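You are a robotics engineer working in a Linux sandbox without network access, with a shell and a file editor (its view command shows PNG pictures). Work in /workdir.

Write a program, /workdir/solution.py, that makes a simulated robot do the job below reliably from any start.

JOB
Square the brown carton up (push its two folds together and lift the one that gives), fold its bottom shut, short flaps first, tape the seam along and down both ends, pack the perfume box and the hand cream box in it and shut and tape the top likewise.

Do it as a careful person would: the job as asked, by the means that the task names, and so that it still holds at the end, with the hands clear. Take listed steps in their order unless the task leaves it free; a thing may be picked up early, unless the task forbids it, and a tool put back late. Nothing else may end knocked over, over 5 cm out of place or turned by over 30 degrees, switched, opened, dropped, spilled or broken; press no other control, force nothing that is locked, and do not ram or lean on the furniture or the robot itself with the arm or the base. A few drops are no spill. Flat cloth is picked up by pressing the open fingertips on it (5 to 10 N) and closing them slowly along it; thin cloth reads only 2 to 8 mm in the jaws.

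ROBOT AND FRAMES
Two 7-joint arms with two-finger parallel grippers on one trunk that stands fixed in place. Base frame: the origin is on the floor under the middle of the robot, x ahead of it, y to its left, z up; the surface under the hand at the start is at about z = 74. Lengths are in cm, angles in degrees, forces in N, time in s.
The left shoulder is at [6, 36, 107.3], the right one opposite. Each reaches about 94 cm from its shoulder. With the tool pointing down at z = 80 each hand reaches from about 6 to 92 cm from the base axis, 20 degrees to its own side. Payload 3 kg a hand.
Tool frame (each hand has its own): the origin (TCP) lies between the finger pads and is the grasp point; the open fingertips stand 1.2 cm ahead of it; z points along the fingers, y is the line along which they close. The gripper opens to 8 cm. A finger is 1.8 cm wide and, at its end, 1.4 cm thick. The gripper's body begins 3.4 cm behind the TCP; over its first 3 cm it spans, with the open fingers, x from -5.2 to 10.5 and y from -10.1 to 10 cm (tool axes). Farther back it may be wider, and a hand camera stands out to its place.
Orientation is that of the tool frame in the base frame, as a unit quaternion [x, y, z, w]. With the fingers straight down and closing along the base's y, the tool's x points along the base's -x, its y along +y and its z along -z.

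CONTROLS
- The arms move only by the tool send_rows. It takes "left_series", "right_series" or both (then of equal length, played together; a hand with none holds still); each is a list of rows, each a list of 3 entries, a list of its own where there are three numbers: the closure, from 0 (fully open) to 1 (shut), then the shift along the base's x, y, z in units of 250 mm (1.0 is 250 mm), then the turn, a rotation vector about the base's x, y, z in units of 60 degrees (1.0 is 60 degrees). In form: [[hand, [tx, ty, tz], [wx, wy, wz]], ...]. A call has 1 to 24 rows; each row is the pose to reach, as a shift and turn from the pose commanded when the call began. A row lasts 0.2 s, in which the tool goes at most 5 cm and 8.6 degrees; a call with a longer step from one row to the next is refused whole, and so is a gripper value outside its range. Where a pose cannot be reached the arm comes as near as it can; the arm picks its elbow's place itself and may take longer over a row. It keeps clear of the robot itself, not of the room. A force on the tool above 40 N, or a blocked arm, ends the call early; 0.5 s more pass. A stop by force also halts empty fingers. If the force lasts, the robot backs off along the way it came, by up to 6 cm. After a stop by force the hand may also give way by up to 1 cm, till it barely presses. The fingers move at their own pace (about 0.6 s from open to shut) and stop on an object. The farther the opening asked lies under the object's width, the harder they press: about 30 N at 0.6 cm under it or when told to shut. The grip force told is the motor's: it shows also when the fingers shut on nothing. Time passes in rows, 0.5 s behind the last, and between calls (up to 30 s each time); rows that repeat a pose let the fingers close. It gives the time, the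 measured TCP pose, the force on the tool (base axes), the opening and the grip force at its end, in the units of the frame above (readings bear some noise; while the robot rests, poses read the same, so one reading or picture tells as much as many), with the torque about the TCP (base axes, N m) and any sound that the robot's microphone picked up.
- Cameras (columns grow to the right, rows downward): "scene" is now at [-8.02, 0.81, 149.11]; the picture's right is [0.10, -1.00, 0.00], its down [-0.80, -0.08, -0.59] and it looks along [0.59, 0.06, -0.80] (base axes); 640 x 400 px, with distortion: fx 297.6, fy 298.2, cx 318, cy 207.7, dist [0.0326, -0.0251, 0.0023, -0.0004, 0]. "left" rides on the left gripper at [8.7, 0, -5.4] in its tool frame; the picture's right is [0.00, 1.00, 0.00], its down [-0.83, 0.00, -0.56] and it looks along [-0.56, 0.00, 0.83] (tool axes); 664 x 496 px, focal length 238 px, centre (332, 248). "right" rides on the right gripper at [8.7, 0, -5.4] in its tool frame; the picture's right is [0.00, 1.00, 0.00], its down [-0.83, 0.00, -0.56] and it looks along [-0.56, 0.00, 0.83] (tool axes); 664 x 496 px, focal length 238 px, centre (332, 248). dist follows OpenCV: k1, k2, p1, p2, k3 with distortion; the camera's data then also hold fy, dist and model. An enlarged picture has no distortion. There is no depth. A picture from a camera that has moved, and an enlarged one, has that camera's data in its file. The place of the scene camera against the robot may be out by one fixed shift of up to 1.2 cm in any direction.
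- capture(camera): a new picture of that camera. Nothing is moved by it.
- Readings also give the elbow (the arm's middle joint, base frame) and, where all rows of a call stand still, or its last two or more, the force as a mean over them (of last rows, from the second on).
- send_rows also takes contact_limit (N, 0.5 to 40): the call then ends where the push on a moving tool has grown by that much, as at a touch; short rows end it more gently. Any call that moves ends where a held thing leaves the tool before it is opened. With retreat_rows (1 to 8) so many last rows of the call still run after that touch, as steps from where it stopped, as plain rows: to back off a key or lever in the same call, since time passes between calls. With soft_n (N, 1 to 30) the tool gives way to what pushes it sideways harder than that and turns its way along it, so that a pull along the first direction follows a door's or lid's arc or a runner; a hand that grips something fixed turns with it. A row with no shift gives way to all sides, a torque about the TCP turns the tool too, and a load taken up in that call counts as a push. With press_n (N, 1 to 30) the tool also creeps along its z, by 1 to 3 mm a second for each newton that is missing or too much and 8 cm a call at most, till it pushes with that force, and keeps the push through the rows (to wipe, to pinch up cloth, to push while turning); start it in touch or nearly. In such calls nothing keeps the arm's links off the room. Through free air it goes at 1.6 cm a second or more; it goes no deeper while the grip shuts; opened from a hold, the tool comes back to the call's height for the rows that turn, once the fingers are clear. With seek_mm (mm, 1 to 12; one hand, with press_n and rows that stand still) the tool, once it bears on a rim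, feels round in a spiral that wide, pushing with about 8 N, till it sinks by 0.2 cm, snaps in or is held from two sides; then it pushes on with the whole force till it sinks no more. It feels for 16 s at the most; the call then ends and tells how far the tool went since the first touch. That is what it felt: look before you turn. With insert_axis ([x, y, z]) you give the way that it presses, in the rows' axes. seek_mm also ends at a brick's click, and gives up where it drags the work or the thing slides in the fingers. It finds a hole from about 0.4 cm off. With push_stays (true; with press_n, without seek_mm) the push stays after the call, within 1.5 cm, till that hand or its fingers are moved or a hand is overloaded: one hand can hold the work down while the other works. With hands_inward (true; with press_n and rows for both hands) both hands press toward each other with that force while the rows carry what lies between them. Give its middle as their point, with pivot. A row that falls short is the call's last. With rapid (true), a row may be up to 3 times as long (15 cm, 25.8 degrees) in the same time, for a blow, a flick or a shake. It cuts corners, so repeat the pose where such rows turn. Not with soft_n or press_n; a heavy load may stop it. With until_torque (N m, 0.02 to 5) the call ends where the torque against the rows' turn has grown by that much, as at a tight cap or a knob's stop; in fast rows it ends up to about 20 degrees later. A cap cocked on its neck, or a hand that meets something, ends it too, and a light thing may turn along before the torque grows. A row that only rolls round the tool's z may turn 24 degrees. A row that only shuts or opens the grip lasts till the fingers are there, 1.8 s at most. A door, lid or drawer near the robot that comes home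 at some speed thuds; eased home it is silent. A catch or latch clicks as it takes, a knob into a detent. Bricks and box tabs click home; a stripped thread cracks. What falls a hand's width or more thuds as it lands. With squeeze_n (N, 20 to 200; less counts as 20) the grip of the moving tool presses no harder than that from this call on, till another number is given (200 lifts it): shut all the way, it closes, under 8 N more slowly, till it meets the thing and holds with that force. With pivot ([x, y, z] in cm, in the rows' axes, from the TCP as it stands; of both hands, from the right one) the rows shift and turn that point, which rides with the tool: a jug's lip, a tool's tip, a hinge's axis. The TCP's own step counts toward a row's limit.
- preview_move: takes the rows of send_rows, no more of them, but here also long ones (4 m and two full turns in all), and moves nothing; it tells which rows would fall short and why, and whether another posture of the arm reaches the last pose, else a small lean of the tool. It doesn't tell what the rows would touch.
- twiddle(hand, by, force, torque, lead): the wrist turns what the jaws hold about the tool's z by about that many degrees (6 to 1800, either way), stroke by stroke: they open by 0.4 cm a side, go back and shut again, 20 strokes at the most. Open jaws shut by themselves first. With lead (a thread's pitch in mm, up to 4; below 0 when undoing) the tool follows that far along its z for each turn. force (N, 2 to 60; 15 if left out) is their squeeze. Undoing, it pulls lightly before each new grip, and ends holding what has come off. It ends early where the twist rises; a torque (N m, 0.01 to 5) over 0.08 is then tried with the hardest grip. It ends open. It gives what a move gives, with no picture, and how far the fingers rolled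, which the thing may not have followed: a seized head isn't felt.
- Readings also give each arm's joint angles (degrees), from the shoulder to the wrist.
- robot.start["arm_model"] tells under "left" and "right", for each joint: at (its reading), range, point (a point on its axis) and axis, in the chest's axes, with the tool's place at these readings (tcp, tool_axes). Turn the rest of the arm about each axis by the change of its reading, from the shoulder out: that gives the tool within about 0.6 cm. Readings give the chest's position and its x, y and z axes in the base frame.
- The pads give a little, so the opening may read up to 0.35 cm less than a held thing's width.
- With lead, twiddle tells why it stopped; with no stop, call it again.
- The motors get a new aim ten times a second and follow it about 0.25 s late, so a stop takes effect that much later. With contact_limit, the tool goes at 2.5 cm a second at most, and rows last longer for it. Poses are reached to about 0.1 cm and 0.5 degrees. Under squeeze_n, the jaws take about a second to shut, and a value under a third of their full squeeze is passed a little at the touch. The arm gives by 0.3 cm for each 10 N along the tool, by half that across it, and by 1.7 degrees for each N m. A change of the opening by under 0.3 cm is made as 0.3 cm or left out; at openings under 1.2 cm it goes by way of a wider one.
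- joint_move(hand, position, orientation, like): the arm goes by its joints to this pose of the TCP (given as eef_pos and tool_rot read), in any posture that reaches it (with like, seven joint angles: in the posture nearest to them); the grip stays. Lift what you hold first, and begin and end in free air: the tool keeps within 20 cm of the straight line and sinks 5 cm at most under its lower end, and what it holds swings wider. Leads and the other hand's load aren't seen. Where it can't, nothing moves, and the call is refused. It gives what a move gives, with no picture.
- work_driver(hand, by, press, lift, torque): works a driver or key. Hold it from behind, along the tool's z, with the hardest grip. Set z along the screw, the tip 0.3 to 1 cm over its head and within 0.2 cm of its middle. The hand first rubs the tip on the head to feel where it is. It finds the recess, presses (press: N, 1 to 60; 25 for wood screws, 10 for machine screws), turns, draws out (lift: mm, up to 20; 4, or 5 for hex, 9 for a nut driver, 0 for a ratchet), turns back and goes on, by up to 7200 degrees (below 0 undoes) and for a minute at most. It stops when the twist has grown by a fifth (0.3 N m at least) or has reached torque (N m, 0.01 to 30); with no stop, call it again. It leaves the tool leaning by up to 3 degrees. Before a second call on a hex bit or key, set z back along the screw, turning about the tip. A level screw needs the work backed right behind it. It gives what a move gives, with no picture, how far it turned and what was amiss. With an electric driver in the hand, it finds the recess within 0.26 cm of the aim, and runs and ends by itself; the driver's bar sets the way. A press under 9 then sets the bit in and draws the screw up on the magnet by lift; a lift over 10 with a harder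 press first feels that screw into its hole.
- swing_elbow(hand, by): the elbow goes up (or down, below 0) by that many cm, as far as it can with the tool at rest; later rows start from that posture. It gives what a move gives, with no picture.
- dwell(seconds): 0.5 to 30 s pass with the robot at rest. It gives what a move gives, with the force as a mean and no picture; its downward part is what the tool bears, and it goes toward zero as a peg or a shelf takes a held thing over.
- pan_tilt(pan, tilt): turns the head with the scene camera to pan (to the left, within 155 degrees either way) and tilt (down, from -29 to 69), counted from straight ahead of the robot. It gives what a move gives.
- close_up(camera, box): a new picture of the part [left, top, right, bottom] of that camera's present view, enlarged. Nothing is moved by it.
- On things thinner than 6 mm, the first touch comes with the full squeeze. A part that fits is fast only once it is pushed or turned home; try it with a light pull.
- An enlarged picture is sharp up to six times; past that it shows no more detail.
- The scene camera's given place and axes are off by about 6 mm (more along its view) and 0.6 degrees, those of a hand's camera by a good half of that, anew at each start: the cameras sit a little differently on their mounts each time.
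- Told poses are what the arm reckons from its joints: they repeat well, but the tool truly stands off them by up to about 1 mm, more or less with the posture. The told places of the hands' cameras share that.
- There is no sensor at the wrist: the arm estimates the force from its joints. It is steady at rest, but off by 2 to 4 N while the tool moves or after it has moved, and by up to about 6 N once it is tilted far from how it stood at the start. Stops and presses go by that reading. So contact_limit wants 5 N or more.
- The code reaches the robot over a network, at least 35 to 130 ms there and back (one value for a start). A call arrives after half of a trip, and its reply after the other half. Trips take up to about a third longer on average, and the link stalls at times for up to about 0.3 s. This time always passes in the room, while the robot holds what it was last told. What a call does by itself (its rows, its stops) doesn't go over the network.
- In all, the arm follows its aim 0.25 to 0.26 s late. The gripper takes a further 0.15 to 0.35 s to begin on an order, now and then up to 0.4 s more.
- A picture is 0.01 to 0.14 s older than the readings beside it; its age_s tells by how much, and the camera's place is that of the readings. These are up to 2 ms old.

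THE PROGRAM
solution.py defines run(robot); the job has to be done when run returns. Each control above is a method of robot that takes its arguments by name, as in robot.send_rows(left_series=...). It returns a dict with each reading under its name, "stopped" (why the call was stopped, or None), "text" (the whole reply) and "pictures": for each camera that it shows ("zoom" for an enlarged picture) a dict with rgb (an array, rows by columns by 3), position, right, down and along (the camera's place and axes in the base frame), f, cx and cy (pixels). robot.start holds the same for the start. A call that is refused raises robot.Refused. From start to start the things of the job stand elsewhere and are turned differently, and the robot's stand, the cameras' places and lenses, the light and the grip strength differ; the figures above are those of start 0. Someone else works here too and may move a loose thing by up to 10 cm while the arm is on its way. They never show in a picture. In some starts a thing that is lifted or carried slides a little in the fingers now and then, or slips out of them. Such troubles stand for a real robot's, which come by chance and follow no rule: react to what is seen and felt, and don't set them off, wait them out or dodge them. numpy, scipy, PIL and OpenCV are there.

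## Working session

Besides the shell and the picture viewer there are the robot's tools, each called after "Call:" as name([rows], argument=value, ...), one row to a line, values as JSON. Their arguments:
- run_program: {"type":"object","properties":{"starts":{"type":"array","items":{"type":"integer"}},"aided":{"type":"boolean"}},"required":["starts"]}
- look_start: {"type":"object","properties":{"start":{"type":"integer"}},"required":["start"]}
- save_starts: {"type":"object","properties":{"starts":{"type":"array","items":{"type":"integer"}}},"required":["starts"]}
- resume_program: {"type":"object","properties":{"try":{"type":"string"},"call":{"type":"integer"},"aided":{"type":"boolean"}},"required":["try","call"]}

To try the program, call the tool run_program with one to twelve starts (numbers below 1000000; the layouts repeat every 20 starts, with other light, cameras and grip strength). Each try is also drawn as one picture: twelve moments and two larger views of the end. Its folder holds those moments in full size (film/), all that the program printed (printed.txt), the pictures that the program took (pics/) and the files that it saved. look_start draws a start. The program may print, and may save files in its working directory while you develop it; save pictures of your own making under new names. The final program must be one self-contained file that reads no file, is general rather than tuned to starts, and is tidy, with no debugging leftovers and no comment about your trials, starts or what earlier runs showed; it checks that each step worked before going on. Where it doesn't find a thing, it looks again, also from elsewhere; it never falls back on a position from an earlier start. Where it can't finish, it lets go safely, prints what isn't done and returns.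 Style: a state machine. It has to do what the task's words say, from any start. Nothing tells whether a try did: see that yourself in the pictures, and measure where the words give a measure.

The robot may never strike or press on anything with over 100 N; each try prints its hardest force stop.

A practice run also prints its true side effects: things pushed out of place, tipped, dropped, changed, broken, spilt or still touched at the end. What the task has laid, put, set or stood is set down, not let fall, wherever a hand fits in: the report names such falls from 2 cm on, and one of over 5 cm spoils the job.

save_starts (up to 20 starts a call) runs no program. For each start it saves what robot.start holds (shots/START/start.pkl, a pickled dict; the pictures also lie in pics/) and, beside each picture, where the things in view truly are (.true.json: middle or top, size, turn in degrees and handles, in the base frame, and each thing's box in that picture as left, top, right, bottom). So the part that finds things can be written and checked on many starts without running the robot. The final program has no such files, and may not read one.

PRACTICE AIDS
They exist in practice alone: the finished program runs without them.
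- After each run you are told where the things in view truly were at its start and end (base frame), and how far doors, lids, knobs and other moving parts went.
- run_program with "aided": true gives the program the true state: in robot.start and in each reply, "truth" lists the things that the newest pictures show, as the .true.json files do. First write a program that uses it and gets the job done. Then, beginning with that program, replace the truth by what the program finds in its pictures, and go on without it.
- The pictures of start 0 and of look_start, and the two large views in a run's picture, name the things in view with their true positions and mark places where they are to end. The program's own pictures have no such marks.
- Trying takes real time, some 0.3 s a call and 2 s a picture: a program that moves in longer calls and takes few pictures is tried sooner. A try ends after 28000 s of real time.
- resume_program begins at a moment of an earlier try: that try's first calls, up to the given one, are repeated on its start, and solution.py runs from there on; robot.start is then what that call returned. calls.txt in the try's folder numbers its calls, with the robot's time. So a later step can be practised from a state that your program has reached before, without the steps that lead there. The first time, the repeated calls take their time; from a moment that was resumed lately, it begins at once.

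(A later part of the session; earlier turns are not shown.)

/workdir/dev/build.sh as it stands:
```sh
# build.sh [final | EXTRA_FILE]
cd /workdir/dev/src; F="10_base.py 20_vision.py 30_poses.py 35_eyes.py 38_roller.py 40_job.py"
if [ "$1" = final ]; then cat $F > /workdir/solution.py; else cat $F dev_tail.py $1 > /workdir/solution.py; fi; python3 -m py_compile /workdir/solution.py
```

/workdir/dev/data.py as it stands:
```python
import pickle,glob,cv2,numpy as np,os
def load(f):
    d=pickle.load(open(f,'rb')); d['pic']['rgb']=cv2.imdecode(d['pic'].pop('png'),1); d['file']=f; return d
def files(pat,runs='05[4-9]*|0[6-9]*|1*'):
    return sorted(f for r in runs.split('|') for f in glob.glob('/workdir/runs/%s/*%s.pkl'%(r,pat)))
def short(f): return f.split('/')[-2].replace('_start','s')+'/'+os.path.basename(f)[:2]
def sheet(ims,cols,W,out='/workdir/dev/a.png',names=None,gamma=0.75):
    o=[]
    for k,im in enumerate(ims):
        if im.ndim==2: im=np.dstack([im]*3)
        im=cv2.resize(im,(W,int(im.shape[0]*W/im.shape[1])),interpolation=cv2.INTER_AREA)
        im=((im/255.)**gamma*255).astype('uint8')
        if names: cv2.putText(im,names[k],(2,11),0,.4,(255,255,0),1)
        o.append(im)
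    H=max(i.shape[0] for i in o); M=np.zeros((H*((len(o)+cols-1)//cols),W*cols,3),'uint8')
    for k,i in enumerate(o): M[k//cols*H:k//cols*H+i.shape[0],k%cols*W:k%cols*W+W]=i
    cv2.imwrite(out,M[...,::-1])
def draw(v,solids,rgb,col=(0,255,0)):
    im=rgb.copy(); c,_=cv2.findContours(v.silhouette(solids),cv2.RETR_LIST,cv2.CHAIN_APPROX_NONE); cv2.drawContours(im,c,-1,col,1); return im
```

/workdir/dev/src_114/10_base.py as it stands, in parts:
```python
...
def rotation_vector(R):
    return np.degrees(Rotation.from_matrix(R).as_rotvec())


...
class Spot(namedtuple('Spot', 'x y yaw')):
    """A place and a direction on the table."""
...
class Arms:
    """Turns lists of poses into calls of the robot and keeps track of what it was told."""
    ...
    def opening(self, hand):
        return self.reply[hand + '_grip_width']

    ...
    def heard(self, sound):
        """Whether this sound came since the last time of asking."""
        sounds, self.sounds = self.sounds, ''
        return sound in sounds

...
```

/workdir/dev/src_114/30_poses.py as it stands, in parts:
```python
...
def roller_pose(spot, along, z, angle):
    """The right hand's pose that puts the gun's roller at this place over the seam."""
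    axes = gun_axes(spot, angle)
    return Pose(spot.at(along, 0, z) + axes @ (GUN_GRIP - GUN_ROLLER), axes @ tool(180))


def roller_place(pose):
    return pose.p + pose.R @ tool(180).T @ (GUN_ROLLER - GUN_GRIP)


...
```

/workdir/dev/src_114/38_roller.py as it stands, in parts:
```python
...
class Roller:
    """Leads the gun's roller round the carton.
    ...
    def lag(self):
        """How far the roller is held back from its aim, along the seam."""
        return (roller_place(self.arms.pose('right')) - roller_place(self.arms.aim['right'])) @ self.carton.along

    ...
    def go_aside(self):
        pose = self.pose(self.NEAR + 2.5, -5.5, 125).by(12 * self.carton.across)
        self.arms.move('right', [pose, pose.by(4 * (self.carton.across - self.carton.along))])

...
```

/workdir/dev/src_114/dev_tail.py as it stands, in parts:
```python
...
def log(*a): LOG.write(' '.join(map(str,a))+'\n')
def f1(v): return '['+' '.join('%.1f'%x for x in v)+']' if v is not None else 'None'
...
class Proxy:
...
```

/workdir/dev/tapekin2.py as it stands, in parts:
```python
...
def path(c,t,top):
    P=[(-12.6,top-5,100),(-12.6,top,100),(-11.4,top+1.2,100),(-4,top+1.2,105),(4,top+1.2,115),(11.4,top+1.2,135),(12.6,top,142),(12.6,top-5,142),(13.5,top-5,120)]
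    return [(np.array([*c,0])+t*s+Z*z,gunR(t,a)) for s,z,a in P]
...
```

```bash
cd /workdir; cat runs/100_start134/printed.txt | cut -c1-200 | head; grep -n -i "snap" runs/100_start134/log.txt | cut -c1-220; echo; grep -n -i "snap" runs/086_start12/log.txt | cut -c1-220; sed -n 1,80p dev/src/dev_tail.py
```

```text
the tape on the bottom does not reach down both ends
the cut was not heard
the tape on the bottom does not reach down both ends
The carton is packed and taped.
93:   #141 send_rows ['heard: snap'] None
177:   #212 send_rows ['heard: snap'] None
240:   #273 send_rows ['heard: snap'] None
319:   #427 send_rows ['heard: rip, snap, rip'] None
348:   #447 send_rows ['heard: rip, snap, rip'] None
355:   #450 send_rows ['heard: snap'] None

55:   #125 send_rows ['heard: snap'] None
111:   #196 send_rows ['heard: snap'] None
153:   #264 send_rows ['heard: snap'] None
206:   #402 send_rows ['heard: snap, rip'] None
218:   #420 send_rows ['heard: rip, snap, rip'] None
222:   #423 send_rows ['heard: snap'] None


import pickle, traceback, time, os
LOG=open('log.txt','w',buffering=1)
def log(*a): LOG.write(' '.join(map(str,a))+'\n')
def f1(v): return '['+' '.join('%.1f'%x for x in v)+']' if v is not None else 'None'
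def true_carton(T,stance):
    P=lambda n:T.get('brown carton'+n)
    if stance=='flat':
        t=P('') or P(' inside')
        if t is None: return None
        c=np.array(t['centre']) if 'centre' in t else np.array(t['top'])+4.3*heading(t['yaw']+90)
        return Spot(c[0],c[1],t['yaw']).moved(7.5)
    pairs=[(P(' left wall'),P(' right wall'),0),(P(''),P(' back wall'),90)]
    if stance=='lying' and P(''): return Spot(*P('')['centre'][:2],P('')['yaw'])
    if stance=='on end': pairs=pairs[1:]
    for a,b,o in pairs:
        if a and b:
            a,b=np.array(a['centre']),np.array(b['centre']); return Spot(*((a+b)/2)[:2],yaw_of(b-a)+o)
class Proxy:
    def __init__(s,robot): s.r=robot; s.n=0; s.start=robot.start; s.Refused=robot.Refused; s.T={}; s.A={}; s.last=robot.start; s.ext=[0,0]; s.npic=0; s.state=''
    def __getattr__(s,k):
        def f(**a):
            s.n+=1; r=getattr(s.r,k)(**a)
            if 'left_elbow' in r: s.last=r; s.ext=[max(s.ext[0],r['left_elbow'][1]),min(s.ext[1],r['right_elbow'][1])]
            if k in('capture','close_up'):
                s.T={t['name']:t for t in r.get('truth',[])}; s.A=s.T if k=='close_up' else {**s.A,**s.T}
                for c,p in r['pictures'].items():
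                    s.npic+=1; p=dict(p); p['png']=cv2.imencode('.png',p.pop('rgb'))[1]; pickle.dump(dict(pic=p,truth=s.T,call=s.n),open('%03d_%s_%s.pkl'%(s.n,s.state,c),'wb'))
            if k in('send_rows','dwell') and max(np.linalg.norm(r[x+'_wrist_force']) for x in HANDS)>globals().get('FMIN',17): log('   FORCE #%d %s'%(s.n,s.state),' '.join('%s %.0f %s'%(x[0],np.linalg.norm(r[x+'_wrist_force']),f1(r[x+'_wrist_force'])) for x in HANDS))
            h=[l for l in r['text'].split('\n') if 'heard' in l and ('thud' in l or 'snap' in l or 'rip' not in l)]
            if h or (r.get('stopped') and 'as much as' not in r['stopped']): log('   #%d'%s.n,k,h,r.get('stopped'))
            return r
        return f
def note(a,tag):
    log('   %s'%tag,' | '.join('%s %s e%s F%s w%.2f g%.0f J%s'%(h[0],f1(a.pose(h).p),f1(a.pose(h).p-a.aim[h].p),f1(a.reply[h+'_wrist_force']),a.opening(h),a.reply[h+'_gripper_force'],[round(x) for x in a.reply[h+'_joint angles']]) for h in HANDS).replace(', ',','))
def spy(owner,name,show):
    old=getattr(owner,name) if not isinstance(owner,dict) else owner[name]
    def new(*a,**k):
        t=time.process_time(); r=old(*a,**k); log('   ',name,show(r,*a,**k),'(%.1fs)'%(time.process_time()-t)); return r
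    owner.__setitem__(name,new) if isinstance(owner,dict) else setattr(owner,name,new)
NAMES={'gun':'red tape gun'}
def truth_of(px,name,stance='flat',like=None):
    if name=='carton': t=true_carton(px.A,stance) if stance!='flat' else true_carton(px.T,stance)
    else: t=px.T.get(NAMES.get(name,name)); t=t and Spot(*t['centre'][:2],t['yaw'])
    if not t or like is None: return ''
    t=t.facing(like.yaw); d=like.at()-t.at(); return 'err(al %.2f ac %.2f yaw %.1f)'%(d@like.along,d@like.across,like.yaw-t.yaw)
def angles(px): return ' '.join(sorted(''.join(w[0] if w!='back' else 'K' for w in n.split()[2:])+'=%.0f'%t['now'] for n,t in px.A.items() if 'now' in t and abs(t['now'])>1.5))
RESUME=None
def run(robot):
    px=Proxy(robot); job=Job(px); state=job.survey; G=globals()
    spy(Eyes,'from_hands',lambda r,s,h,n,m,g:'%s %s guess %s %s'%(n,f1(r),f1(g),truth_of(px,n,like=r)))
    spy(Eyes,'survey',lambda r,s:'edge %.1f leaflet %s goods %s gun %s flat %s shift %s %s'%(r[0],f1(r[1]),[f1(v) for v in r[2].values()],f1(r[3]),f1(r[4]),f1(s.shift),truth_of(px,'carton',like=r[4])))
    spy(Eyes,'carton',lambda r,s,e:'%s %s planned %s %s %s'%(tuple(r.kind),f1(r.spot),f1(e[r.kind]),truth_of(px,'carton',r.kind.stance,r.spot),angles(px)))
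    old_best=Eyes.best
    def best(s,views,colour,models,guesses,slack=1.0):
        r=old_best(s,views,colour,models,guesses,slack)
        if colour=='carton' and len(models)>1 and r:
            m=Match(views,colour); v={k:m.merit(placed(models[k],m.fit(models[k],guesses[k]))) for k in models if guesses[k]}
            log('    jury',{'%s/%d/%d'%k:round(100*x/max(v.values()),1) for k,x in v.items()})
        return r
    Eyes.best=best
    old_acc=Match.accepts
    def accepts(s,solids,slack):
        f=s.faults(solids); r=old_acc(s,solids,slack)
        if max(f[0]/.5,f[1]/.14/slack,f[2]/.4/slack)>.8 and f[0]<.8: log('    MARGIN #%d'%px.n,r,'%.2f %.2f %.2f slack %.1f'%(*f,slack))
        return r
    Match.accepts=accepts
    spy(Eyes,'gun',lambda r,s,*a:'%s %s TRUE %s'%(r.kind,f1(r.spot),(lambda t:t and '%s yaw %s tilt %s h %s'%(t['centre'],t['yaw'],t['tilt'],t['handles']))(px.A.get('red tape gun'))))
    spy(Room,'route',lambda r,*a:'%d: '%len(r)+' '.join('%.0f,%.0f,%.0f'%tuple(x) for x in r[::3]+r[-1:])); spy(Room,'stroke',lambda r,*a:'%s %d cam %.0f..%.0f lean %.0f'%(r[0],len(r[1]),yaw_of(r[1][0].R[:,0]),yaw_of(r[1][-1].R[:,0]),-math.degrees(math.asin(r[1][0].R[2,0]))))
    spy(Eyes,'box',lambda r,s,n,*a:'%s %s'%(f1(r),truth_of(px,n,like=r)))
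    spy(G,'gun_slide',lambda r,*a:'%.2f'%r); spy(Eyes,'calibrate',lambda r,s,*a:f1(s.shift))
    spy(G,'wall_angle',lambda r,*a:'%.0f %s'%(r[0],f1(r[1]))); spy(G,'short_flap_angles',lambda r,*a:f1(r)); spy(View,'share',lambda r,*a:'%.2f'%r)
    spy(Roller,'roll',lambda r,s,*w,**k:'%s lag %.2f dz %.2f F%s w%.2f g%.0f slide %.2f %s'%(f1(w[-1]),s.lag(),(s.arms.pose('right').p-s.arms.aim['right'].p)[2],f1(s.arms.reply['right_wrist_force']),s.arms.opening('right'),s.arms.reply['right_gripper_force'],s.slide,s.arms.reply['text'].count('rip,')+s.arms.reply['text'].count(': rip')))
    spy(Arms,'touch',lambda r,s,h,*a,**k:'%s %s z %.2f w%.2f'%(r,h,s.pose(h).p[2],s.opening(h)))
    if RESUME:
        d=pickle.load(open(RESUME,'rb')); px.n=d.pop('n'); state=getattr(job,d.pop('state')); job.arms.closure=d.pop('closure'); e=d.pop('eyes')
        job.eyes.tints,job.eyes.shift,job.eyes.top=e[:3]; job.eyes.overview=View.__new__(View); job.eyes.overview.__dict__.update(e[3])
        edge,ob=d.pop('room'); ob=ob if isinstance(ob,dict) else {'tray':ob[:1],'perfume box':ob[1:2],'hand cream box':ob[2:3],'gun':ob[3:6],'leaflet':ob[6:]}; job.room=Room(edge,{k:[Obstacle(Spot(*o[0]),*o[1:]) for o in v] for k,v in ob.items()})
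        job.station,job.carton,job.gun_home=(Spot(*d[k]) for k in('station','carton','gun_home')); job.stage=Stage(*d['stage']); job.expected={Stage(*k):Spot(*v) for k,v in d['expected'].items()}
```

```bash
cd /workdir; bash dev/build.sh; cat dev/sum.sh dev/lg.sh
```

```text
#!/bin/bash
# sum.sh RUN : one short block per start
for d in /workdir/runs/$1_start*; do
python3 - $d <<'PY'
import sys,re,os
d=sys.argv[1]; L=open(d+'/log.txt').read().split('\n')
st=[l.split()[3] for l in L if l.startswith('STATE')]
ab=''.join({'place_flat':'p','square':'Q','stand_up':'U','fold_short_flaps':'s','fold_long_flaps':'l','take_gun':'g','tape':'T','return_gun':'r','turn_onto_end':'e','turn_onto_bottom':'b','open_top':'o','pack':'P','recover':'!','fetch_gun':'F','give_up':'X','report':'.','check_tape':'c','put_down':'V','set_carton':'C','check_box':'k'}.get(s,'') for s in st)
g=[re.search(r' g(\d+)',l).group(1) for l in L if l.startswith('    roll')]
errs=[tuple(map(float,m.groups())) for l in L if l.startswith('    carton') for m in [re.search(r'err\(al (\S+) ac (\S+) yaw (\S+)\)',l)] if m]
print(os.path.basename(d),ab,'grip',g[:1],'shares',' '.join(l.split()[1] for l in L if l.startswith('    share')),'maxerr',[max(abs(e[i]) for e in errs) for i in range(3)] if errs else '', 'elbow',max(int(l.split()[-2]) for l in L if l.startswith('STATE')))
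for l in L:
    if ('stopped' in l or 'thud' in l) and l.startswith('   #') or 'Traceback' in l: print('    ',l[:170])
PY
done
#!/bin/bash
# lg.sh RUN START [grep -E pattern] ; default: everything but roller lines
f=/workdir/runs/$1_start$2/log.txt
if [ -n "$3" ]; then grep -E "$3" $f | cut -c1-${4:-220}; else grep -v "^    roll" $f | cut -c1-220; fi
```

Call:
run_program(starts=[210,214,218], aided=true)

```text
start 210: the program ran to its end; ended at 757 s after 358 calls; force stops 0; side effects: none; picture: runs/117_start210/film.png
truly, at the start (base frame, cm): brown carton middle [57.4, -11.1, 74.2], turned -77.0 degrees; perfume box middle [54.9, 22.0, 76.4], turned -129.0 degrees; brown carton inside top [53.3, -12.1, 81.8], turned -77.0 degrees; hand cream box middle [64.5, 14.9, 76.2], turned -124.0 degrees; wooden tray middle [59.7, 18.4, 74.6], turned -37.0 degrees; brown carton back bottom flap middle [52.5, -27.7, 75.1], turned to 0.0 degrees (shut 90.0, open 0.0); brown carton front bottom flap middle [49.0, -13.1, 74.2], turned to 0.0 degrees (shut 90.0, open 0.0); brown carton left bottom flap middle [48.6, -9.6, 74.8], turned to 0.0 degrees (shut 90.0, open 0.0); brown carton back wall middle [60.9, -25.7, 75.1], turned to 178.0 degrees (shut 90.0, open 0.0); brown carton left wall middle [56.6, -7.7, 74.8], turned to 2.0 degrees (shut 90.0, open 0.0); brown carton back top flap middle [69.3, -23.7, 75.1], turned to 0.0 degrees (shut 90.0, open 0.0); brown carton front top flap middle [65.8, -9.2, 74.2], turned to 0.0 degrees (shut 90.0, open 0.0); brown carton left top flap middle [64.6, -5.8, 74.8], turned to 0.0 degrees (shut 90.0, open 0.0); red tape gun middle [59.5, -46.2, 76.9], turned -12.0 degrees
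truly, at the end (base frame, cm): brown carton middle [52.4, -6.2, 79.0], turned 26.0 degrees; red tape gun middle [60.2, -46.6, 76.9], turned -12.0 degrees; brown carton left top flap middle [49.0, -16.4, 83.1], turned to 94.6 degrees (shut 90.0, open 0.0); wooden tray middle [59.7, 18.4, 74.6], turned -37.0 degrees; brown carton back top flap middle [57.2, -16.6, 83.8], turned to 90.5 degrees (shut 90.0, open 0.0); brown carton left wall middle [45.6, -18.0, 79.0], turned to 90.8 degrees (shut 90.0, open 0.0); brown carton back wall middle [58.9, -20.1, 79.0], turned to 89.2 degrees (shut 90.0, open 0.0); brown carton front top flap middle [54.0, -9.6, 83.8], turned to 90.5 degrees (shut 90.0, open 0.0)
truly, parts that move: brown carton back bottom flap turns from 90 (shut) to 0 (open) degrees: 0 at the start, 0 to 90.5 on the way, 90 at the end; brown carton front bottom flap turns from 90 (shut) to 0 (open) degrees: 0 at the start, 0 to 90.5 on the way, 90 at the end; brown carton left bottom flap turns from 90 (shut) to 0 (open) degrees: 0 at the start, 0 to 155.8 on the way, 90.4 at the end; brown carton back wall turns from 90 (shut) to 0 (open) degrees: 178 at the start, 45 to 178 on the way, 89.2 at the end; brown carton left wall turns from 90 (shut) to 0 (open) degrees: 2 at the start, 2 to 135 on the way, 90.8 at the end; brown carton back top flap turns from 90 (shut) to 0 (open) degrees: 0 at the start, -94.2 to 90.6 on the way, 90.5 at the end; brown carton front top flap turns from 90 (shut) to 0 (open) degrees: 0 at the start, -94.1 to 90.5 on the way, 90.5 at the end; brown carton left top flap turns from 90 (shut) to 0 (open) degrees: 0 at the start, 0 to 158 on the way, 94.6 at the end
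take_gun: stopped in row 10 (right hand): the held thing left the tool; the commanded pose is now the measured one
The carton is packed and taped.

start 214: the program ran to its end; ended at 839 s after 394 calls; force stops 0; side effects: none; picture: runs/117_start214/film.png
truly, at the start (base frame, cm): brown carton middle [52.1, -13.4, 74.2], turned -84.0 degrees; perfume box middle [64.6, 18.6, 76.4], turned 124.0 degrees; brown carton inside top [48.0, -13.9, 81.8], turned -84.0 degrees; hand cream box middle [55.0, 11.4, 76.2], turned 129.0 degrees; brown carton back wall middle [53.8, -28.3, 75.1], turned to 178.0 degrees (shut 90.0, open 0.0); brown carton back bottom flap middle [45.3, -29.3, 75.1], turned to 0.0 degrees (shut 90.0, open 0.0); brown carton back top flap middle [62.4, -27.4, 75.1], turned to 0.0 degrees (shut 90.0, open 0.0); red tape gun middle [52.8, -47.2, 76.9], turned 16.0 degrees; brown carton front bottom flap middle [43.6, -14.4, 74.2], turned to 0.0 degrees (shut 90.0, open 0.0); brown carton left wall middle [51.7, -10.0, 74.8], turned to 2.0 degrees (shut 90.0, open 0.0); brown carton front top flap middle [60.7, -12.5, 74.2], turned to 0.0 degrees (shut 90.0, open 0.0); wooden tray middle [59.8, 15.0, 74.6], turned -143.0 degrees; brown carton left bottom flap middle [43.6, -10.9, 74.8], turned to 0.0 degrees (shut 90.0, open 0.0); brown carton left top flap middle [59.9, -9.0, 74.8], turned to 0.0 degrees (shut 90.0, open 0.0); carton leaflet middle [90.8, -23.7, 87.3], turned -85.0 degrees
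truly, at the end (base frame, cm): brown carton middle [52.6, -7.5, 79.0], turned 24.0 degrees; red tape gun middle [53.1, -50.5, 76.9], turned 12.0 degrees; brown carton left top flap middle [49.1, -17.4, 83.2], turned to 92.8 degrees (shut 90.0, open 0.0); brown carton back top flap middle [57.5, -18.0, 83.8], turned to 90.4 degrees (shut 90.0, open 0.0); brown carton left wall middle [45.6, -19.0, 79.0], turned to 88.8 degrees (shut 90.0, open 0.0); wooden tray middle [59.8, 15.0, 74.6], turned -143.0 degrees; brown carton back wall middle [59.1, -21.5, 79.0], turned to 91.2 degrees (shut 90.0, open 0.0); brown carton front top flap middle [54.1, -11.0, 83.8], turned to 90.4 degrees (shut 90.0, open 0.0)
truly, parts that move: brown carton back wall turns from 90 (shut) to 0 (open) degrees: 178 at the start, 47.3 to 178 on the way, 91.2 at the end; brown carton back bottom flap turns from 90 (shut) to 0 (open) degrees: 0 at the start, 0 to 90.6 on the way, 90 at the end; brown carton back top flap turns from 90 (shut) to 0 (open) degrees: 0 at the start, -94.4 to 90.4 on the way, 90.4 at the end; brown carton front bottom flap turns from 90 (shut) to 0 (open) degrees: 0 at the start, 0 to 90.5 on the way, 90.1 at the end; brown carton left wall turns from 90 (shut) to 0 (open) degrees: 2 at the start, 2 to 132.7 on the way, 88.8 at the end; brown carton front top flap turns from 90 (shut) to 0 (open) degrees: 0 at the start, -94.1 to 90.4 on the way, 90.4 at the end; brown carton left bottom flap turns from 90 (shut) to 0 (open) degrees: 0 at the start, 0 to 155.7 on the way, 90.3 at the end; brown carton left top flap turns from 90 (shut) to 0 (open) degrees: 0 at the start, 0 to 155.1 on the way, 92.8 at the end
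take_gun: stopped in row 23 (right hand): the held thing left the tool; the commanded pose is now the measured one
take_gun: stopped in row 21 (right hand): the held thing left the tool; the commanded pose is now the measured one
return_gun: stopped in row 9 (right hand): the held thing left the tool; the commanded pose is now the measured one
The carton is packed and taped.

start 218: the program ran to its end; ended at 751 s after 340 calls; force stops 0; side effects: none; picture: runs/117_start218/film.png
truly, at the start (base frame, cm): perfume box middle [52.4, 25.9, 76.4], turned -126.0 degrees; brown carton inside top [40.0, -15.6, 81.8], turned -107.0 degrees; hand cream box middle [62.4, 19.3, 76.2], turned -121.0 degrees; brown carton back wall middle [39.6, -31.1, 75.1], turned to 178.0 degrees (shut 90.0, open 0.0); brown carton back top flap middle [47.9, -33.7, 75.1], turned to 0.0 degrees (shut 90.0, open 0.0); brown carton front top flap middle [52.3, -19.4, 74.2], turned to 0.0 degrees (shut 90.0, open 0.0); brown carton back bottom flap middle [31.4, -28.6, 75.1], turned to 0.0 degrees (shut 90.0, open 0.0); brown carton left wall middle [45.1, -13.4, 74.8], turned to 2.0 degrees (shut 90.0, open 0.0); brown carton left top flap middle [53.0, -15.9, 74.8], turned to 0.0 degrees (shut 90.0, open 0.0); brown carton front bottom flap middle [35.8, -14.2, 74.2], turned to 0.0 degrees (shut 90.0, open 0.0); brown carton left bottom flap middle [37.2, -11.0, 74.8], turned to 0.0 degrees (shut 90.0, open 0.0); wooden tray middle [57.4, 22.6, 74.6], turned -34.0 degrees; red tape gun middle [45.5, -54.6, 76.9], turned -17.0 degrees; carton leaflet middle [85.5, -28.8, 87.3], turned -88.0 degrees
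truly, at the end (base frame, cm): brown carton middle [52.2, -6.2, 79.0], turned 26.0 degrees; red tape gun middle [46.3, -54.8, 76.9], turned -17.0 degrees; wooden tray middle [57.4, 22.6, 74.6], turned -34.0 degrees; brown carton left top flap middle [49.0, -16.2, 83.2], turned to 93.3 degrees (shut 90.0, open 0.0); brown carton back top flap middle [57.3, -16.5, 83.8], turned to 90.6 degrees (shut 90.0, open 0.0); brown carton left wall middle [45.5, -17.9, 79.0], turned to 89.5 degrees (shut 90.0, open 0.0); brown carton back wall middle [59.0, -20.0, 79.0], turned to 90.5 degrees (shut 90.0, open 0.0); brown carton front top flap middle [53.9, -9.6, 83.8], turned to 90.5 degrees (shut 90.0, open 0.0)
truly, parts that move: brown carton back wall turns from 90 (shut) to 0 (open) degrees: 178 at the start, 47.4 to 178 on the way, 90.5 at the end; brown carton back top flap turns from 90 (shut) to 0 (open) degrees: 0 at the start, -94.4 to 90.6 on the way, 90.6 at the end; brown carton front top flap turns from 90 (shut) to 0 (open) degrees: 0 at the start, -93.3 to 90.5 on the way, 90.5 at the end; brown carton back bottom flap turns from 90 (shut) to 0 (open) degrees: 0 at the start, 0 to 90.6 on the way, 90 at the end; brown carton left wall turns from 90 (shut) to 0 (open) degrees: 2 at the start, 2 to 132.6 on the way, 89.5 at the end; brown carton left top flap turns from 90 (shut) to 0 (open) degrees: 0 at the start, 0 to 153.9 on the way, 93.3 at the end; brown carton front bottom flap turns from 90 (shut) to 0 (open) degrees: 0 at the start, 0 to 90.5 on the way, 90 at the end; brown carton left bottom flap turns from 90 (shut) to 0 (open) degrees: 0 at the start, 0 to 155.5 on the way, 90.3 at the end
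take_gun: stopped in row 5 (right hand): the held thing left the tool; the commanded pose is now the measured one
The carton is packed and taped.
```

```bash
cd /workdir; bash dev/build.sh final; cmp solution.py dev/final_114.py && echo restored; grep -E "^    roll|snap|touch" runs/117_start210/log.txt | sed -n 1,60p | cut -c1-130 | grep -n "" | sed -n 12,26p; echo; for s in 214 218; do grep -E "^    roll|snap" runs/117_start$s/log.txt | grep -E "158.0\]|146.0\]|139.0\]|134.0\]|130.0\] |126.0|125.0\]|snap" | cut -c1-120; echo; done; sed -n 121,140p runs/116_start210/calls.txt | tr '\n' '|'
```

```text
restored
12:    roll [12.8 -1.7 158.0] lag 0.07 dz -0.08 F[-3.7 -4.0 -2.5] w2.20 g22 slide 0.22 0 (0.0s)
13:    roll [12.6 -1.7 158.0] lag 0.15 dz -0.07 F[-5.8 -4.3 -1.8] w2.20 g22 slide 0.22 1 (0.0s)
14:    roll [12.3 -1.7 158.0] lag 0.24 dz -0.04 F[-9.3 -4.9 -0.8] w2.20 g22 slide 0.22 1 (0.0s)
15:    roll [12.1 -1.7 158.0] lag 0.37 dz -0.08 F[-11.1 -4.5 0.4] w2.24 g22 slide 0.22 0 (0.0s)
16:    roll [11.7 -5.5 158.0] lag 0.32 dz -0.12 F[-8.4 -3.4 -0.8] w2.28 g22 slide 0.22 1 (0.0s)
17:    roll [11.4 -5.5 146.0] lag 0.18 dz -0.09 F[-4.7 -2.4 -1.4] w2.36 g22 slide 0.22 0 (0.0s)
18:    roll [11.2 -5.5 139.0] lag 0.20 dz -0.11 F[-4.2 -1.7 -3.5] w2.36 g22 slide 0.22 0 (0.0s)
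19:   #165 send_rows ['heard: snap'] None
20:    roll [11.2 -5.5 134.0] lag 0.34 dz -0.06 F[-6.0 -3.1 -0.8] w2.36 g22 slide 0.22 0 (0.0s)
21:    roll [15.1 -5.5 125.0] lag 0.03 dz -0.09 F[0.8 -2.6 -2.4] w2.34 g21 slide 0.22 0 (0.0s)
22:    touch True right z 77.17 w2.20 (0.0s)
23:    touch True left z 77.45 w5.00 (0.0s)
24:    touch True left z 80.88 w4.08 (0.0s)
25:    roll [-13.9 1.0 90.0] lag 0.03 dz -0.03 F[-1.6 -2.6 -3.3] w2.20 g22 slide 0.00 0 (0.0s)
26:    touch False right z 93.51 w2.20 (0.0s)

    roll [9.0 0.9 130.0] lag -0.25 dz 0.02 F[3.6 -1.4 5.9] w2.20 g21 slide 0.69 0 (0.0s)
    roll [14.1 -1.7 158.0] lag 0.09 dz -0.12 F[3.2 -0.9 0.3] w2.20 g21 slide 0.69 0 (0.0s)
    roll [13.1 -1.7 158.0] lag 0.11 dz -0.10 F[1.6 -1.5 -1.4] w2.20 g22 slide 0.69 0 (0.0s)
    roll [12.8 -1.7 158.0] lag 0.06 dz -0.10 F[1.9 -1.9 -1.6] w2.20 g21 slide 0.69 0 (0.0s)
    roll [12.6 -1.7 158.0] lag 0.20 dz -0.10 F[-1.9 -3.1 -1.5] w2.20 g21 slide 0.69 0 (0.0s)
    roll [12.3 -1.7 158.0] lag 0.38 dz -0.13 F[-6.4 -4.6 0.6] w2.20 g21 slide 0.69 1 (0.0s)
    roll [12.0 -5.5 158.0] lag 0.36 dz -0.05 F[-2.1 -3.6 0.6] w2.26 g21 slide 0.69 1 (0.0s)
    roll [11.6 -5.5 146.0] lag 0.25 dz -0.12 F[-1.3 -3.4 -2.6] w2.32 g21 slide 0.69 0 (0.0s)
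    roll [11.5 -5.5 139.0] lag 0.20 dz -0.11 F[-0.6 -2.1 -3.4] w2.34 g21 slide 0.69 0 (0.0s)
   #127 send_rows ['heard: snap'] None
    roll [11.4 -5.5 134.0] lag 0.25 dz -0.08 F[-1.1 -3.2 -2.3] w2.34 g21 slide 0.69 0 (0.0s)
    roll [15.1 -5.5 125.0] lag 0.09 dz -0.16 F[3.3 -1.8 -1.9] w2.34 g20 slide 0.69 0 (0.0s)
   #349 send_rows ['heard: rip, snap, rip'] None
    roll [9.0 0.9 130.0] lag -0.14 dz 0.06 F[4.4 -0.9 3.3] w2.20 g21 slide 0.83 0 (0.0s)
    roll [14.1 -1.7 158.0] lag 0.09 dz -0.12 F[2.6 0.0 -0.4] w2.20 g21 slide 0.83 0 (0.0s)
    roll [13.1 -1.7 158.0] lag 0.11 dz -0.14 F[0.8 -1.6 -1.9] w2.20 g21 slide 0.83 0 (0.0s)
    roll [12.8 -1.7 158.0] lag 0.10 dz -0.12 F[1.4 -1.5 -1.9] w2.20 g21 slide 0.83 0 (0.0s)
    roll [12.6 -1.7 158.0] lag 0.15 dz -0.12 F[0.9 -2.0 -1.8] w2.20 g21 slide 0.83 0 (0.0s)
    roll [12.3 -1.7 158.0] lag 0.31 dz -0.04 F[-2.3 -3.5 -1.1] w2.20 g21 slide 0.83 1 (0.0s)
    roll [12.1 -1.7 158.0] lag 0.37 dz -0.07 F[-4.2 -4.4 0.5] w2.22 g21 slide 0.83 0 (0.0s)
   #367 send_rows ['heard: rip, snap, rip'] None
    roll [11.7 -5.5 158.0] lag 0.38 dz -0.13 F[-2.6 -3.7 1.3] w2.28 g20 slide 0.83 2 (0.0s)
    roll [11.4 -5.5 146.0] lag 0.22 dz -0.12 F[0.3 -3.2 -3.7] w2.34 g21 slide 0.83 0 (0.0s)
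    roll [11.2 -5.5 139.0] lag 0.21 dz -0.11 F[1.5 -2.4 -3.5] w2.36 g21 slide 0.83 0 (0.0s)
   #370 send_rows ['heard: snap'] None
    roll [11.2 -5.5 134.0] lag 0.26 dz -0.06 F[-0.7 -3.9 -2.2] w2.36 g21 slide 0.83 0 (0.0s)
    roll [15.1 -5.5 125.0] lag 0.02 dz -0.17 F[4.0 -1.1 -1.5] w2.36 g21 slide 0.83 0 (0.0s)

    roll [9.0 0.9 130.0] lag -0.19 dz 0.10 F[-0.4 3.3 2.1] w2.20 g22 slide 0.26 0 (0.0s)
    roll [14.1 -1.7 158.0] lag 0.11 dz -0.08 F[-1.1 2.9 -0.5] w2.20 g22 slide 0.26 0 (0.0s)
    roll [13.1 -1.7 158.0] lag 0.15 dz -0.10 F[-0.4 2.8 -0.6] w2.20 g21 slide 0.26 0 (0.0s)
    roll [12.8 -1.7 158.0] lag 0.09 dz -0.12 F[-0.8 3.3 -0.9] w2.20 g22 slide 0.26 0 (0.0s)
    roll [12.6 -1.7 158.0] lag 0.28 dz -0.17 F[-1.3 3.1 -0.9] w2.20 g22 slide 0.26 1 (0.0s)
    roll [12.3 -1.7 158.0] lag 0.42 dz -0.08 F[-6.3 -0.3 1.9] w2.20 g22 slide 0.26 1 (0.0s)
    roll [12.0 -5.5 158.0] lag 0.35 dz -0.10 F[-6.3 -1.2 1.9] w2.26 g22 slide 0.26 1 (0.0s)
    roll [11.6 -5.5 146.0] lag 0.31 dz -0.15 F[-1.5 2.7 -2.0] w2.32 g22 slide 0.26 0 (0.0s)
    roll [11.5 -5.5 139.0] lag 0.29 dz -0.12 F[-2.0 1.7 -2.6] w2.32 g23 slide 0.26 0 (0.0s)
   #126 send_rows ['heard: snap'] None
    roll [11.4 -5.5 134.0] lag 0.34 dz -0.10 F[-3.7 0.7 -2.0] w2.32 g22 slide 0.26 0 (0.0s)
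    roll [15.1 -5.5 125.0] lag 0.09 dz -0.12 F[0.8 4.0 -1.7] w2.32 g22 slide 0.26 0 (0.0s)
   #298 send_rows ['heard: rip, snap, rip'] None
    roll [9.0 0.9 130.0] lag -0.23 dz 0.05 F[1.3 2.0 3.3] w2.20 g23 slide 0.30 0 (0.0s)
    roll [14.1 -1.7 158.0] lag 0.04 dz -0.09 F[0.0 2.3 0.1] w2.20 g22 slide 0.30 0 (0.0s)
    roll [13.1 -1.7 158.0] lag 0.06 dz -0.11 F[0.2 3.3 -0.8] w2.20 g22 slide 0.30 0 (0.0s)
    roll [12.8 -1.7 158.0] lag 0.01 dz -0.09 F[-0.4 2.9 -0.3] w2.20 g22 slide 0.30 0 (0.0s)
    roll [12.6 -1.7 158.0] lag 0.16 dz -0.13 F[-3.7 1.2 -0.8] w2.20 g22 slide 0.30 0 (0.0s)
    roll [12.3 -1.7 158.0] lag 0.30 dz -0.04 F[-6.5 -3.1 2.1] w2.20 g22 slide 0.30 1 (0.0s)
   #315 send_rows ['heard: rip, snap, rip'] None
    roll [12.0 -5.5 158.0] lag 0.38 dz -0.10 F[-4.9 -0.5 1.7] w2.26 g22 slide 0.30 2 (0.0s)
    roll [11.6 -5.5 146.0] lag 0.24 dz -0.13 F[-2.5 1.5 -0.6] w2.32 g22 slide 0.30 0 (0.0s)
    roll [11.5 -5.5 139.0] lag 0.22 dz -0.09 F[-2.9 1.8 -0.4] w2.32 g22 slide 0.30 0 (0.0s)
   #318 send_rows ['heard: snap'] None
    roll [11.4 -5.5 134.0] lag 0.24 dz -0.09 F[-2.4 2.0 -2.6] w2.35 g22 slide 0.30 0 (0.0s)
    roll [15.1 -5.5 125.0] lag 0.06 dz -0.04 F[0.2 2.2 -1.3] w2.32 g22 slide 0.30 0 (0.0s)

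121 267.2 s send_rows|122 269.0 s send_rows|123 270.1 s send_rows|124 271.3 s send_rows|125 272.5 s send_rows|126 273.6 s send_rows|127 274.8 s send_rows|128 277.7 s send_rows|129 280.5 s send_rows|130 282.5 s send_rows|131 284.2 s send_rows|132 285.8 s send_rows|133 287.4 s send_rows|134 288.9 s send_rows|135 291.3 s send_rows|136 293.2 s send_rows|137 295.2 s send_rows|138 296.8 s send_rows|139 296.8 s capture|140 299.6 s send_rows|
```

```bash
cd /workdir; sed -n 165,262p dev/src/10_base.py | head -120; grep -n "def roller_pose" -A14 solution.py; grep -n "def roller_place" -A5 solution.py; sed -n 80,110p dev/src/dev_tail.py
```

```text
    """Turns lists of poses into calls of the robot and keeps track of what it was told."""

    PARK = {'left': Pose(np.array([45.0, 26.0, 110.0]), tool(180, 180, 10)),
            'right': Pose(np.array([45.0, -44.0, 110.0]), tool(180, 180, 10))}
    PARK_JOINTS = {'left': [2.6, -33.1, 11.4, 145.7, 6.7, 66.9, 9.6],
                   'right': [-8.3, -33.4, -3.8, 146.5, -2.2, 66.8, -10.5]}
    CLEAR_HEIGHT = 107.0

    def __init__(self, robot):
        self.robot = robot
        self.reply = robot.start
        self.aim = {hand: self.pose(hand) for hand in HANDS}
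        self.closure = {hand: min(1.0, max(0.0, 1 - self.opening(hand) / 8)) for hand in HANDS}
        self.sounds = ''

    def pose(self, hand):
        return Pose(np.array(self.reply[hand + '_eef_pos'], float),
                    Rotation.from_quat(self.reply[hand + '_tool_rot']).as_matrix())

    def opening(self, hand):
        return self.reply[hand + '_grip_width']

    def holds(self, hand):
        return self.closure[hand] == 1 and 1.5 < self.opening(hand) < 6

    def sync(self, *hands):
        for hand in hands or HANDS:
            self.aim[hand] = self.pose(hand)

    def call(self, control, **arguments):
        try:
            self.reply = getattr(self.robot, control)(**arguments)
        except self.robot.Refused as refusal:
            raise Trouble('%s was refused: %s' % (control, refusal))
        self.sounds += ' '.join(line for line in self.reply['text'].split('\n') if 'heard' in line)
        return self.reply['stopped']

    def heard(self, sound):
        """Whether this sound came since the last time of asking."""
        sounds, self.sounds = self.sounds, ''
        return sound in sounds

    def play(self, paths, step=4.5, hold=0, jolts=0, **options):
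        """Move the hands together through their lists of poses; True if a touch ended the move.

        So many jolts are forgiven: the move goes on from the row in which it was stopped.
        """
        rows = {hand: [self.aim[hand]] for hand in paths}
        for poses in zip(*paths.values()):
            legs = {hand: Leg(hand, rows[hand][-1], pose) for hand, pose in zip(paths, poses)}
            count = max(leg.rows_needed(step) for leg in legs.values())
            for hand, leg in legs.items():
                rows[hand] += [leg.pose(k / count) for k in range(1, count + 1)]
        rows = {hand: poses[1:] + poses[-1:] * hold for hand, poses in rows.items()}
        while any(rows.values()):
            try:
                if self.send({hand: poses[:24] for hand, poses in rows.items()}, options):
                    return True
                played = 24
            except Jolt as jolt:
                row = re.search(r'row (\d+)', str(jolt))
                if not (jolts and row):
                    raise
                jolts, played = jolts - 1, int(row[1]) - 1
            rows = {hand: poses[played:] for hand, poses in rows.items()}
        return False

    def send(self, rows, options):
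        series = {hand + '_series': [[float(self.closure[hand]), ((p - self.aim[hand].p) / 25).tolist(),
                                      (rotation_vector(R @ self.aim[hand].R.T) / 60).tolist()]
                                     for p, R in poses] for hand, poses in rows.items()}
        stopped = self.call('send_rows', **series, **options)
        for hand in set(HANDS) - set(rows):
            self.sync(hand)
        if stopped:
            self.sync(*rows)
            if 'as much as was asked' in stopped:
                return True
            raise (Jolt if 'passed its limit' in stopped else Trouble)(stopped)
        for hand, poses in rows.items():
            self.aim[hand], pose = poses[-1], self.pose(hand)
            if 'press_n' in options:
                self.sync(hand)
            elif (np.linalg.norm(pose.p - poses[-1].p) > 1.6
                  or np.linalg.norm(rotation_vector(pose.R @ poses[-1].R.T)) > 5):
                self.sync(*rows)
                raise Trouble('the %s hand did not reach its pose' % hand)
        return False

    def move(self, hand, poses, brace=False, **options):
        """Move one hand; with brace the other keeps pushing as it does."""
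        paths = {hand: poses}
        if brace:
            other = HANDS[hand == 'left']
            paths[other] = [self.aim[other]] * len(poses)
        return self.play(paths, **options)

    def both(self, pose_of, ways, **options):
707:def roller_pose(spot, along, z, angle):
708-    """The right hand's pose that puts the gun's roller at this place over the seam."""
709-    axes = gun_axes(spot, angle)
710-    return Pose(spot.at(along, 0, z) + axes @ (GUN_GRIP - GUN_ROLLER), axes @ tool(180))
711-
712-
713-def roller_place(pose):
714-    return pose.p + pose.R @ tool(180).T @ (GUN_ROLLER - GUN_GRIP)
715-
716-
717-def box_pose(name, box, floor=TRAY_FLOOR - TABLE):
718-    """The left hand on a box's sides, camera toward the box's yaw and tilted up to clear the carton's rim."""
719-    return Pose(box.at(0.6, 0, TABLE + floor + GOODS[name][2] - 0.8), tool(box.yaw, box.yaw + 180, 18))
720-
721-
713:def roller_place(pose):
714-    return pose.p + pose.R @ tool(180).T @ (GUN_ROLLER - GUN_GRIP)
715-
716-
717-def box_pose(name, box, floor=TRAY_FLOOR - TABLE):
718-    """The left hand on a box's sides, camera toward the box's yaw and tilted up to clear the carton's rim."""
        job.station,job.carton,job.gun_home=(Spot(*d[k]) for k in('station','carton','gun_home')); job.stage=Stage(*d['stage']); job.expected={Stage(*k):Spot(*v) for k,v in d['expected'].items()}
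        job.gun_away,job.packed,job.done=d['gun_away'],list(d['packed']),d['done']; job.box_is=d.get('box',('outside',))[0]; job.roller=Roller(job.arms,job.carton,job.top) if job.stage.stance in MIDDLE_HEIGHT else None
        if 'prepare' in G: state=prepare(job,state) or state
    N0=px.n
    try:
        while state:
            px.state=state.__name__; log('STATE #%d t=%.0f'%(px.n,px.last['time']),px.state,'elbows %.0f %.0f'%tuple(px.ext)); px.ext=[0,0]
            if job.room and px.state!='check_tape':
                o=job.eyes.overview.__dict__
                pickle.dump(dict(n=px.n,state=px.state,closure=job.arms.closure,eyes=(job.eyes.tints,job.eyes.shift,job.eyes.top,{k:o[k] for k in('position','axes','focal','centre')}),room=(job.room.edge,{k:[(tuple(o[0]),)+tuple(o[1:]) for o in v] for k,v in job.room.things.items()}),station=tuple(job.station),carton=tuple(job.carton),gun_home=tuple(job.gun_home),stage=tuple(job.stage),expected={tuple(k):tuple(v) for k,v in job.expected.items()},gun_away=job.gun_away,packed=job.packed,box=(job.box_is,),done=job.done),open('S%d_%s.st'%(px.n,px.state),'wb'))
            if px.state in G.get('UNTIL',()) and px.n>N0: break
            state=job.step(state)
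            if state==job.recover:
                note(job.arms,'TROUBLE'); log(job.arms.reply['text'][:400])
                if G.get('STOP'): break
    except Exception as e:
        log(traceback.format_exc()); print('CRASH in',px.state,repr(e)[:300])
```

```bash
cd /workdir; cat > dev/cut_lab.py <<'EOF'
TILTS=globals().get('TILTS',((146, 0.7), (139, 0.85), (134, 0.9), (130, 0.9), (126, 0.9), (122, 0.8), (135, 1.7), (128, 1.8)))
def run(robot):
    px=Proxy(robot); arms=Arms(px); arms.closure['right']=1.0
    snd=lambda: [l for l in arms.reply['text'].split('\n') if 'heard' in l]
    log('start',snd(),f1(arms.reply['right_wrist_force']),arms.opening('right'))
    pose=arms.pose('right')
    yaw=min(np.arange(170,240,.05),key=lambda y:np.linalg.norm(rotation_vector(roller_pose(Spot(0,0,y),0,0,158).R@pose.R.T)))
    place=roller_place(pose); wall=12.0; c=Spot(0,0,yaw); p=place-c.along*(wall-.35); c=Spot(p[0],p[1],yaw)
    r=Roller(arms,c,place[2]+5.5); r.wall=wall; arms.aim['right']=r.pose(wall-.35,-5.5,158)
    T={t['name']:t for t in px.close_up(camera='scene',box=[300,120,460,260]).get('truth',[])}
    log('yaw',yaw,'roller',f1(place),'left',f1(arms.pose('left').p))
    for n,t in T.items(): log('   ',n,t.get('centre'),t.get('yaw'),t.get('tilt'),t.get('now'))
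    def roll(w,step=.5):
        r.roll(w,step=step); log(w,'lag %.2f'%r.lag(),f1(arms.reply['right_wrist_force']),'w%.2f'%arms.opening('right'),snd())
    for a,d in TILTS:
        roll((wall-d,-5.5,a))
        if arms.heard('snap'): break
    px.close_up(camera='scene',box=[300,120,460,260])
    roll((wall+3.2,-5.5,125),1)
    px.close_up(camera='scene',box=[300,120,460,260]); px.capture(camera='right')
    r.NEAR=wall+.7; r.go_aside(); log('aside',f1(arms.reply['right_wrist_force']),snd())
    px.close_up(camera='scene',box=[300,120,460,260])
EOF
bash dev/build.sh /workdir/dev/cut_lab.py
```

```text
(no output)
```

Call:
resume_program(try="116_start210", call=128, aided=true)

```text
start 210: the program ran to its end; ended at 298 s after 15 calls; force stops 0; side effects: parcel back bottom is still touched; parcel front bottom is still touched; parcel gun is still touched; picture: runs/118_start210/film.png
truly, at the start (base frame, cm): brown carton middle [57.4, -11.1, 74.2], turned -77.0 degrees; perfume box middle [54.9, 22.0, 76.4], turned -129.0 degrees; brown carton inside top [53.3, -12.1, 81.8], turned -77.0 degrees; hand cream box middle [64.5, 14.9, 76.2], turned -124.0 degrees; wooden tray middle [59.7, 18.4, 74.6], turned -37.0 degrees; brown carton back bottom flap middle [52.5, -27.7, 75.1], turned to 0.0 degrees (shut 90.0, open 0.0); brown carton front bottom flap middle [49.0, -13.1, 74.2], turned to 0.0 degrees (shut 90.0, open 0.0); brown carton left bottom flap middle [48.6, -9.6, 74.8], turned to 0.0 degrees (shut 90.0, open 0.0); brown carton back wall middle [60.9, -25.7, 75.1], turned to 178.0 degrees (shut 90.0, open 0.0); brown carton left wall middle [56.6, -7.7, 74.8], turned to 2.0 degrees (shut 90.0, open 0.0); brown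 carton back top flap middle [69.3, -23.7, 75.1], turned to 0.0 degrees (shut 90.0, open 0.0); brown carton front top flap middle [65.8, -9.2, 74.2], turned to 0.0 degrees (shut 90.0, open 0.0); brown carton left top flap middle [64.6, -5.8, 74.8], turned to 0.0 degrees (shut 90.0, open 0.0); red tape gun middle [59.5, -46.2, 76.9], turned -12.0 degrees
truly, at the end (base frame, cm): brown carton middle [51.7, -6.7, 86.4], turned -155.0 degrees; perfume box middle [54.9, 22.0, 76.4], turned -129.0 degrees; brown carton inside top [54.9, -13.6, 90.6], turned -155.0 degrees; hand cream box middle [64.5, 14.9, 76.2], turned -124.0 degrees; brown carton left bottom flap middle [61.6, -10.5, 90.6], turned to 93.5 degrees (shut 90.0, open 0.0); red tape gun middle [48.0, -34.3, 100.0], turned 26.0 degrees; brown carton back bottom flap middle [56.6, -17.1, 91.2], turned to 90.5 degrees (shut 90.0, open 0.0); brown carton front bottom flap middle [53.3, -10.1, 91.2], turned to 90.5 degrees (shut 90.0, open 0.0); brown carton left wall middle [65.1, -8.9, 86.4], turned to 90.1 degrees (shut 90.0, open 0.0); brown carton back wall middle [58.2, -20.6, 86.4], turned to 89.9 degrees (shut 90.0, open 0.0); brown carton right bottom flap middle [48.3, -16.7, 90.5], turned to 94.3 degrees (shut 90.0, open 0.0); brown carton left top flap middle [65.1, -8.9, 78.2], turned to 0.0 degrees (shut 90.0, open 0.0); brown carton back top flap middle [58.2, -20.4, 77.8], turned to 2.3 degrees (shut 90.0, open 0.0); brown carton front top flap middle [51.7, -6.6, 77.8], turned to -1.1 degrees (shut 90.0, open 0.0); brown carton right wall middle [44.8, -18.3, 86.4], turned to 90.1 degrees (shut 90.0, open 0.0); brown carton right top flap middle [44.8, -18.3, 78.2], turned to -0.0 degrees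 (shut 90.0, open 0.0)
truly, parts that move: brown carton back bottom flap turns from 90 (shut) to 0 (open) degrees: 0 at the start, 0 to 90.6 on the way, 90.5 at the end; brown carton front bottom flap turns from 90 (shut) to 0 (open) degrees: 0 at the start, 0 to 90.6 on the way, 90.5 at the end; brown carton left bottom flap turns from 90 (shut) to 0 (open) degrees: 0 at the start, 0 to 155.9 on the way, 93.5 at the end; brown carton back wall turns from 90 (shut) to 0 (open) degrees: 178 at the start, 46.9 to 178 on the way, 89.9 at the end; brown carton left wall turns from 90 (shut) to 0 (open) degrees: 2 at the start, 2 to 133.1 on the way, 90.1 at the end; brown carton back top flap turns from 90 (shut) to 0 (open) degrees: 0 at the start, 0 to 2.5 on the way, 2.3 at the end; brown carton front top flap turns from 90 (shut) to 0 (open) degrees: 0 at the start, -1.3 to 0.8 on the way, -1.1 at the end; brown carton left top flap turns from 90 (shut) to 0 (open) degrees: 0 at the start, 0 to 0 on the way, 0 at the end
```

```bash
cd /workdir; cat runs/118_start210/log.txt | grep -v "flap\|box\|tray" | cut -c1-200; python3 - <<'EOF'
import sys; sys.path.insert(0,'dev')
from data import *
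fs=sorted(glob.glob('runs/118_start210/*.pkl'))
sheet([load(f)['pic']['rgb'] for f in fs],3,400,names=[os.path.basename(f) for f in fs],gamma=.65)
EOF
```

```text
start ['heard: rip'] [-7.3 -3.4 1.5] 2.34
yaw 204.85000000000792 roller [44.2 -18.3 85.5] left [60.4 -11.1 92.6]
    brown carton [51.6, -6.7, 86.4] -155.0 90 None
    brown carton inside None -155.0 None None
    red tape gun [34.2, -23.0, 95.4] 25.0 90 None
    brown carton left wall [65.1, -8.9, 86.4] None None 90.1
    brown carton back wall [58.2, -20.6, 86.4] None None 89.9
    brown carton right wall [44.8, -18.4, 86.4] None None 90.1
   FORCE #2  l 18 [0.6 2.2 18.1] r 5 [-3.8 -1.5 -2.0]
(11.3, -5.5, 146) lag -0.09 [-3.8 -1.5 -2.0] w2.38 []
   FORCE #3  l 18 [0.6 2.1 18.2] r 7 [-4.6 -2.9 -3.9]
(11.15, -5.5, 139) lag -0.18 [-4.6 -2.9 -3.9] w2.40 []
   FORCE #4  l 18 [1.1 2.0 17.8] r 14 [-11.3 -7.2 2.4]
(11.1, -5.5, 134) lag 0.22 [-11.3 -7.2 2.4] w2.42 []
   FORCE #5  l 18 [1.2 2.3 17.8] r 14 [-10.6 -7.0 6.6]
(11.1, -5.5, 130) lag 0.12 [-10.6 -7.0 6.6] w2.50 []
   FORCE #6  l 18 [1.1 2.2 17.7] r 16 [-13.3 -6.1 6.5]
(11.1, -5.5, 126) lag 0.25 [-13.3 -6.1 6.5] w2.58 []
   FORCE #7  l 18 [1.4 2.2 17.6] r 18 [-14.1 -7.3 8.9]
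(11.2, -5.5, 122) lag 0.26 [-14.1 -7.3 8.9] w2.64 []
   FORCE #8  l 18 [1.3 2.1 17.6] r 14 [-10.5 -5.8 7.2]
(10.3, -5.5, 135) lag 0.08 [-10.5 -5.8 7.2] w2.68 []
   FORCE #9  l 18 [2.3 2.3 17.3] r 21 [-15.6 -5.6 13.3]
(10.2, -5.5, 128) lag 0.35 [-15.6 -5.6 13.3] w2.76 []
   FORCE #11  l 18 [1.3 2.6 18.1] r 4 [-0.8 -0.1 -3.6]
(15.2, -5.5, 125) lag -0.28 [-0.8 -0.1 -3.6] w2.32 []
   FORCE #14  l 18 [2.1 2.3 18.2] r 3 [-1.7 -1.2 -1.5]
   #14 send_rows ['heard: snap'] None
aside [-1.7 -1.2 -1.5] ['heard: snap']
```

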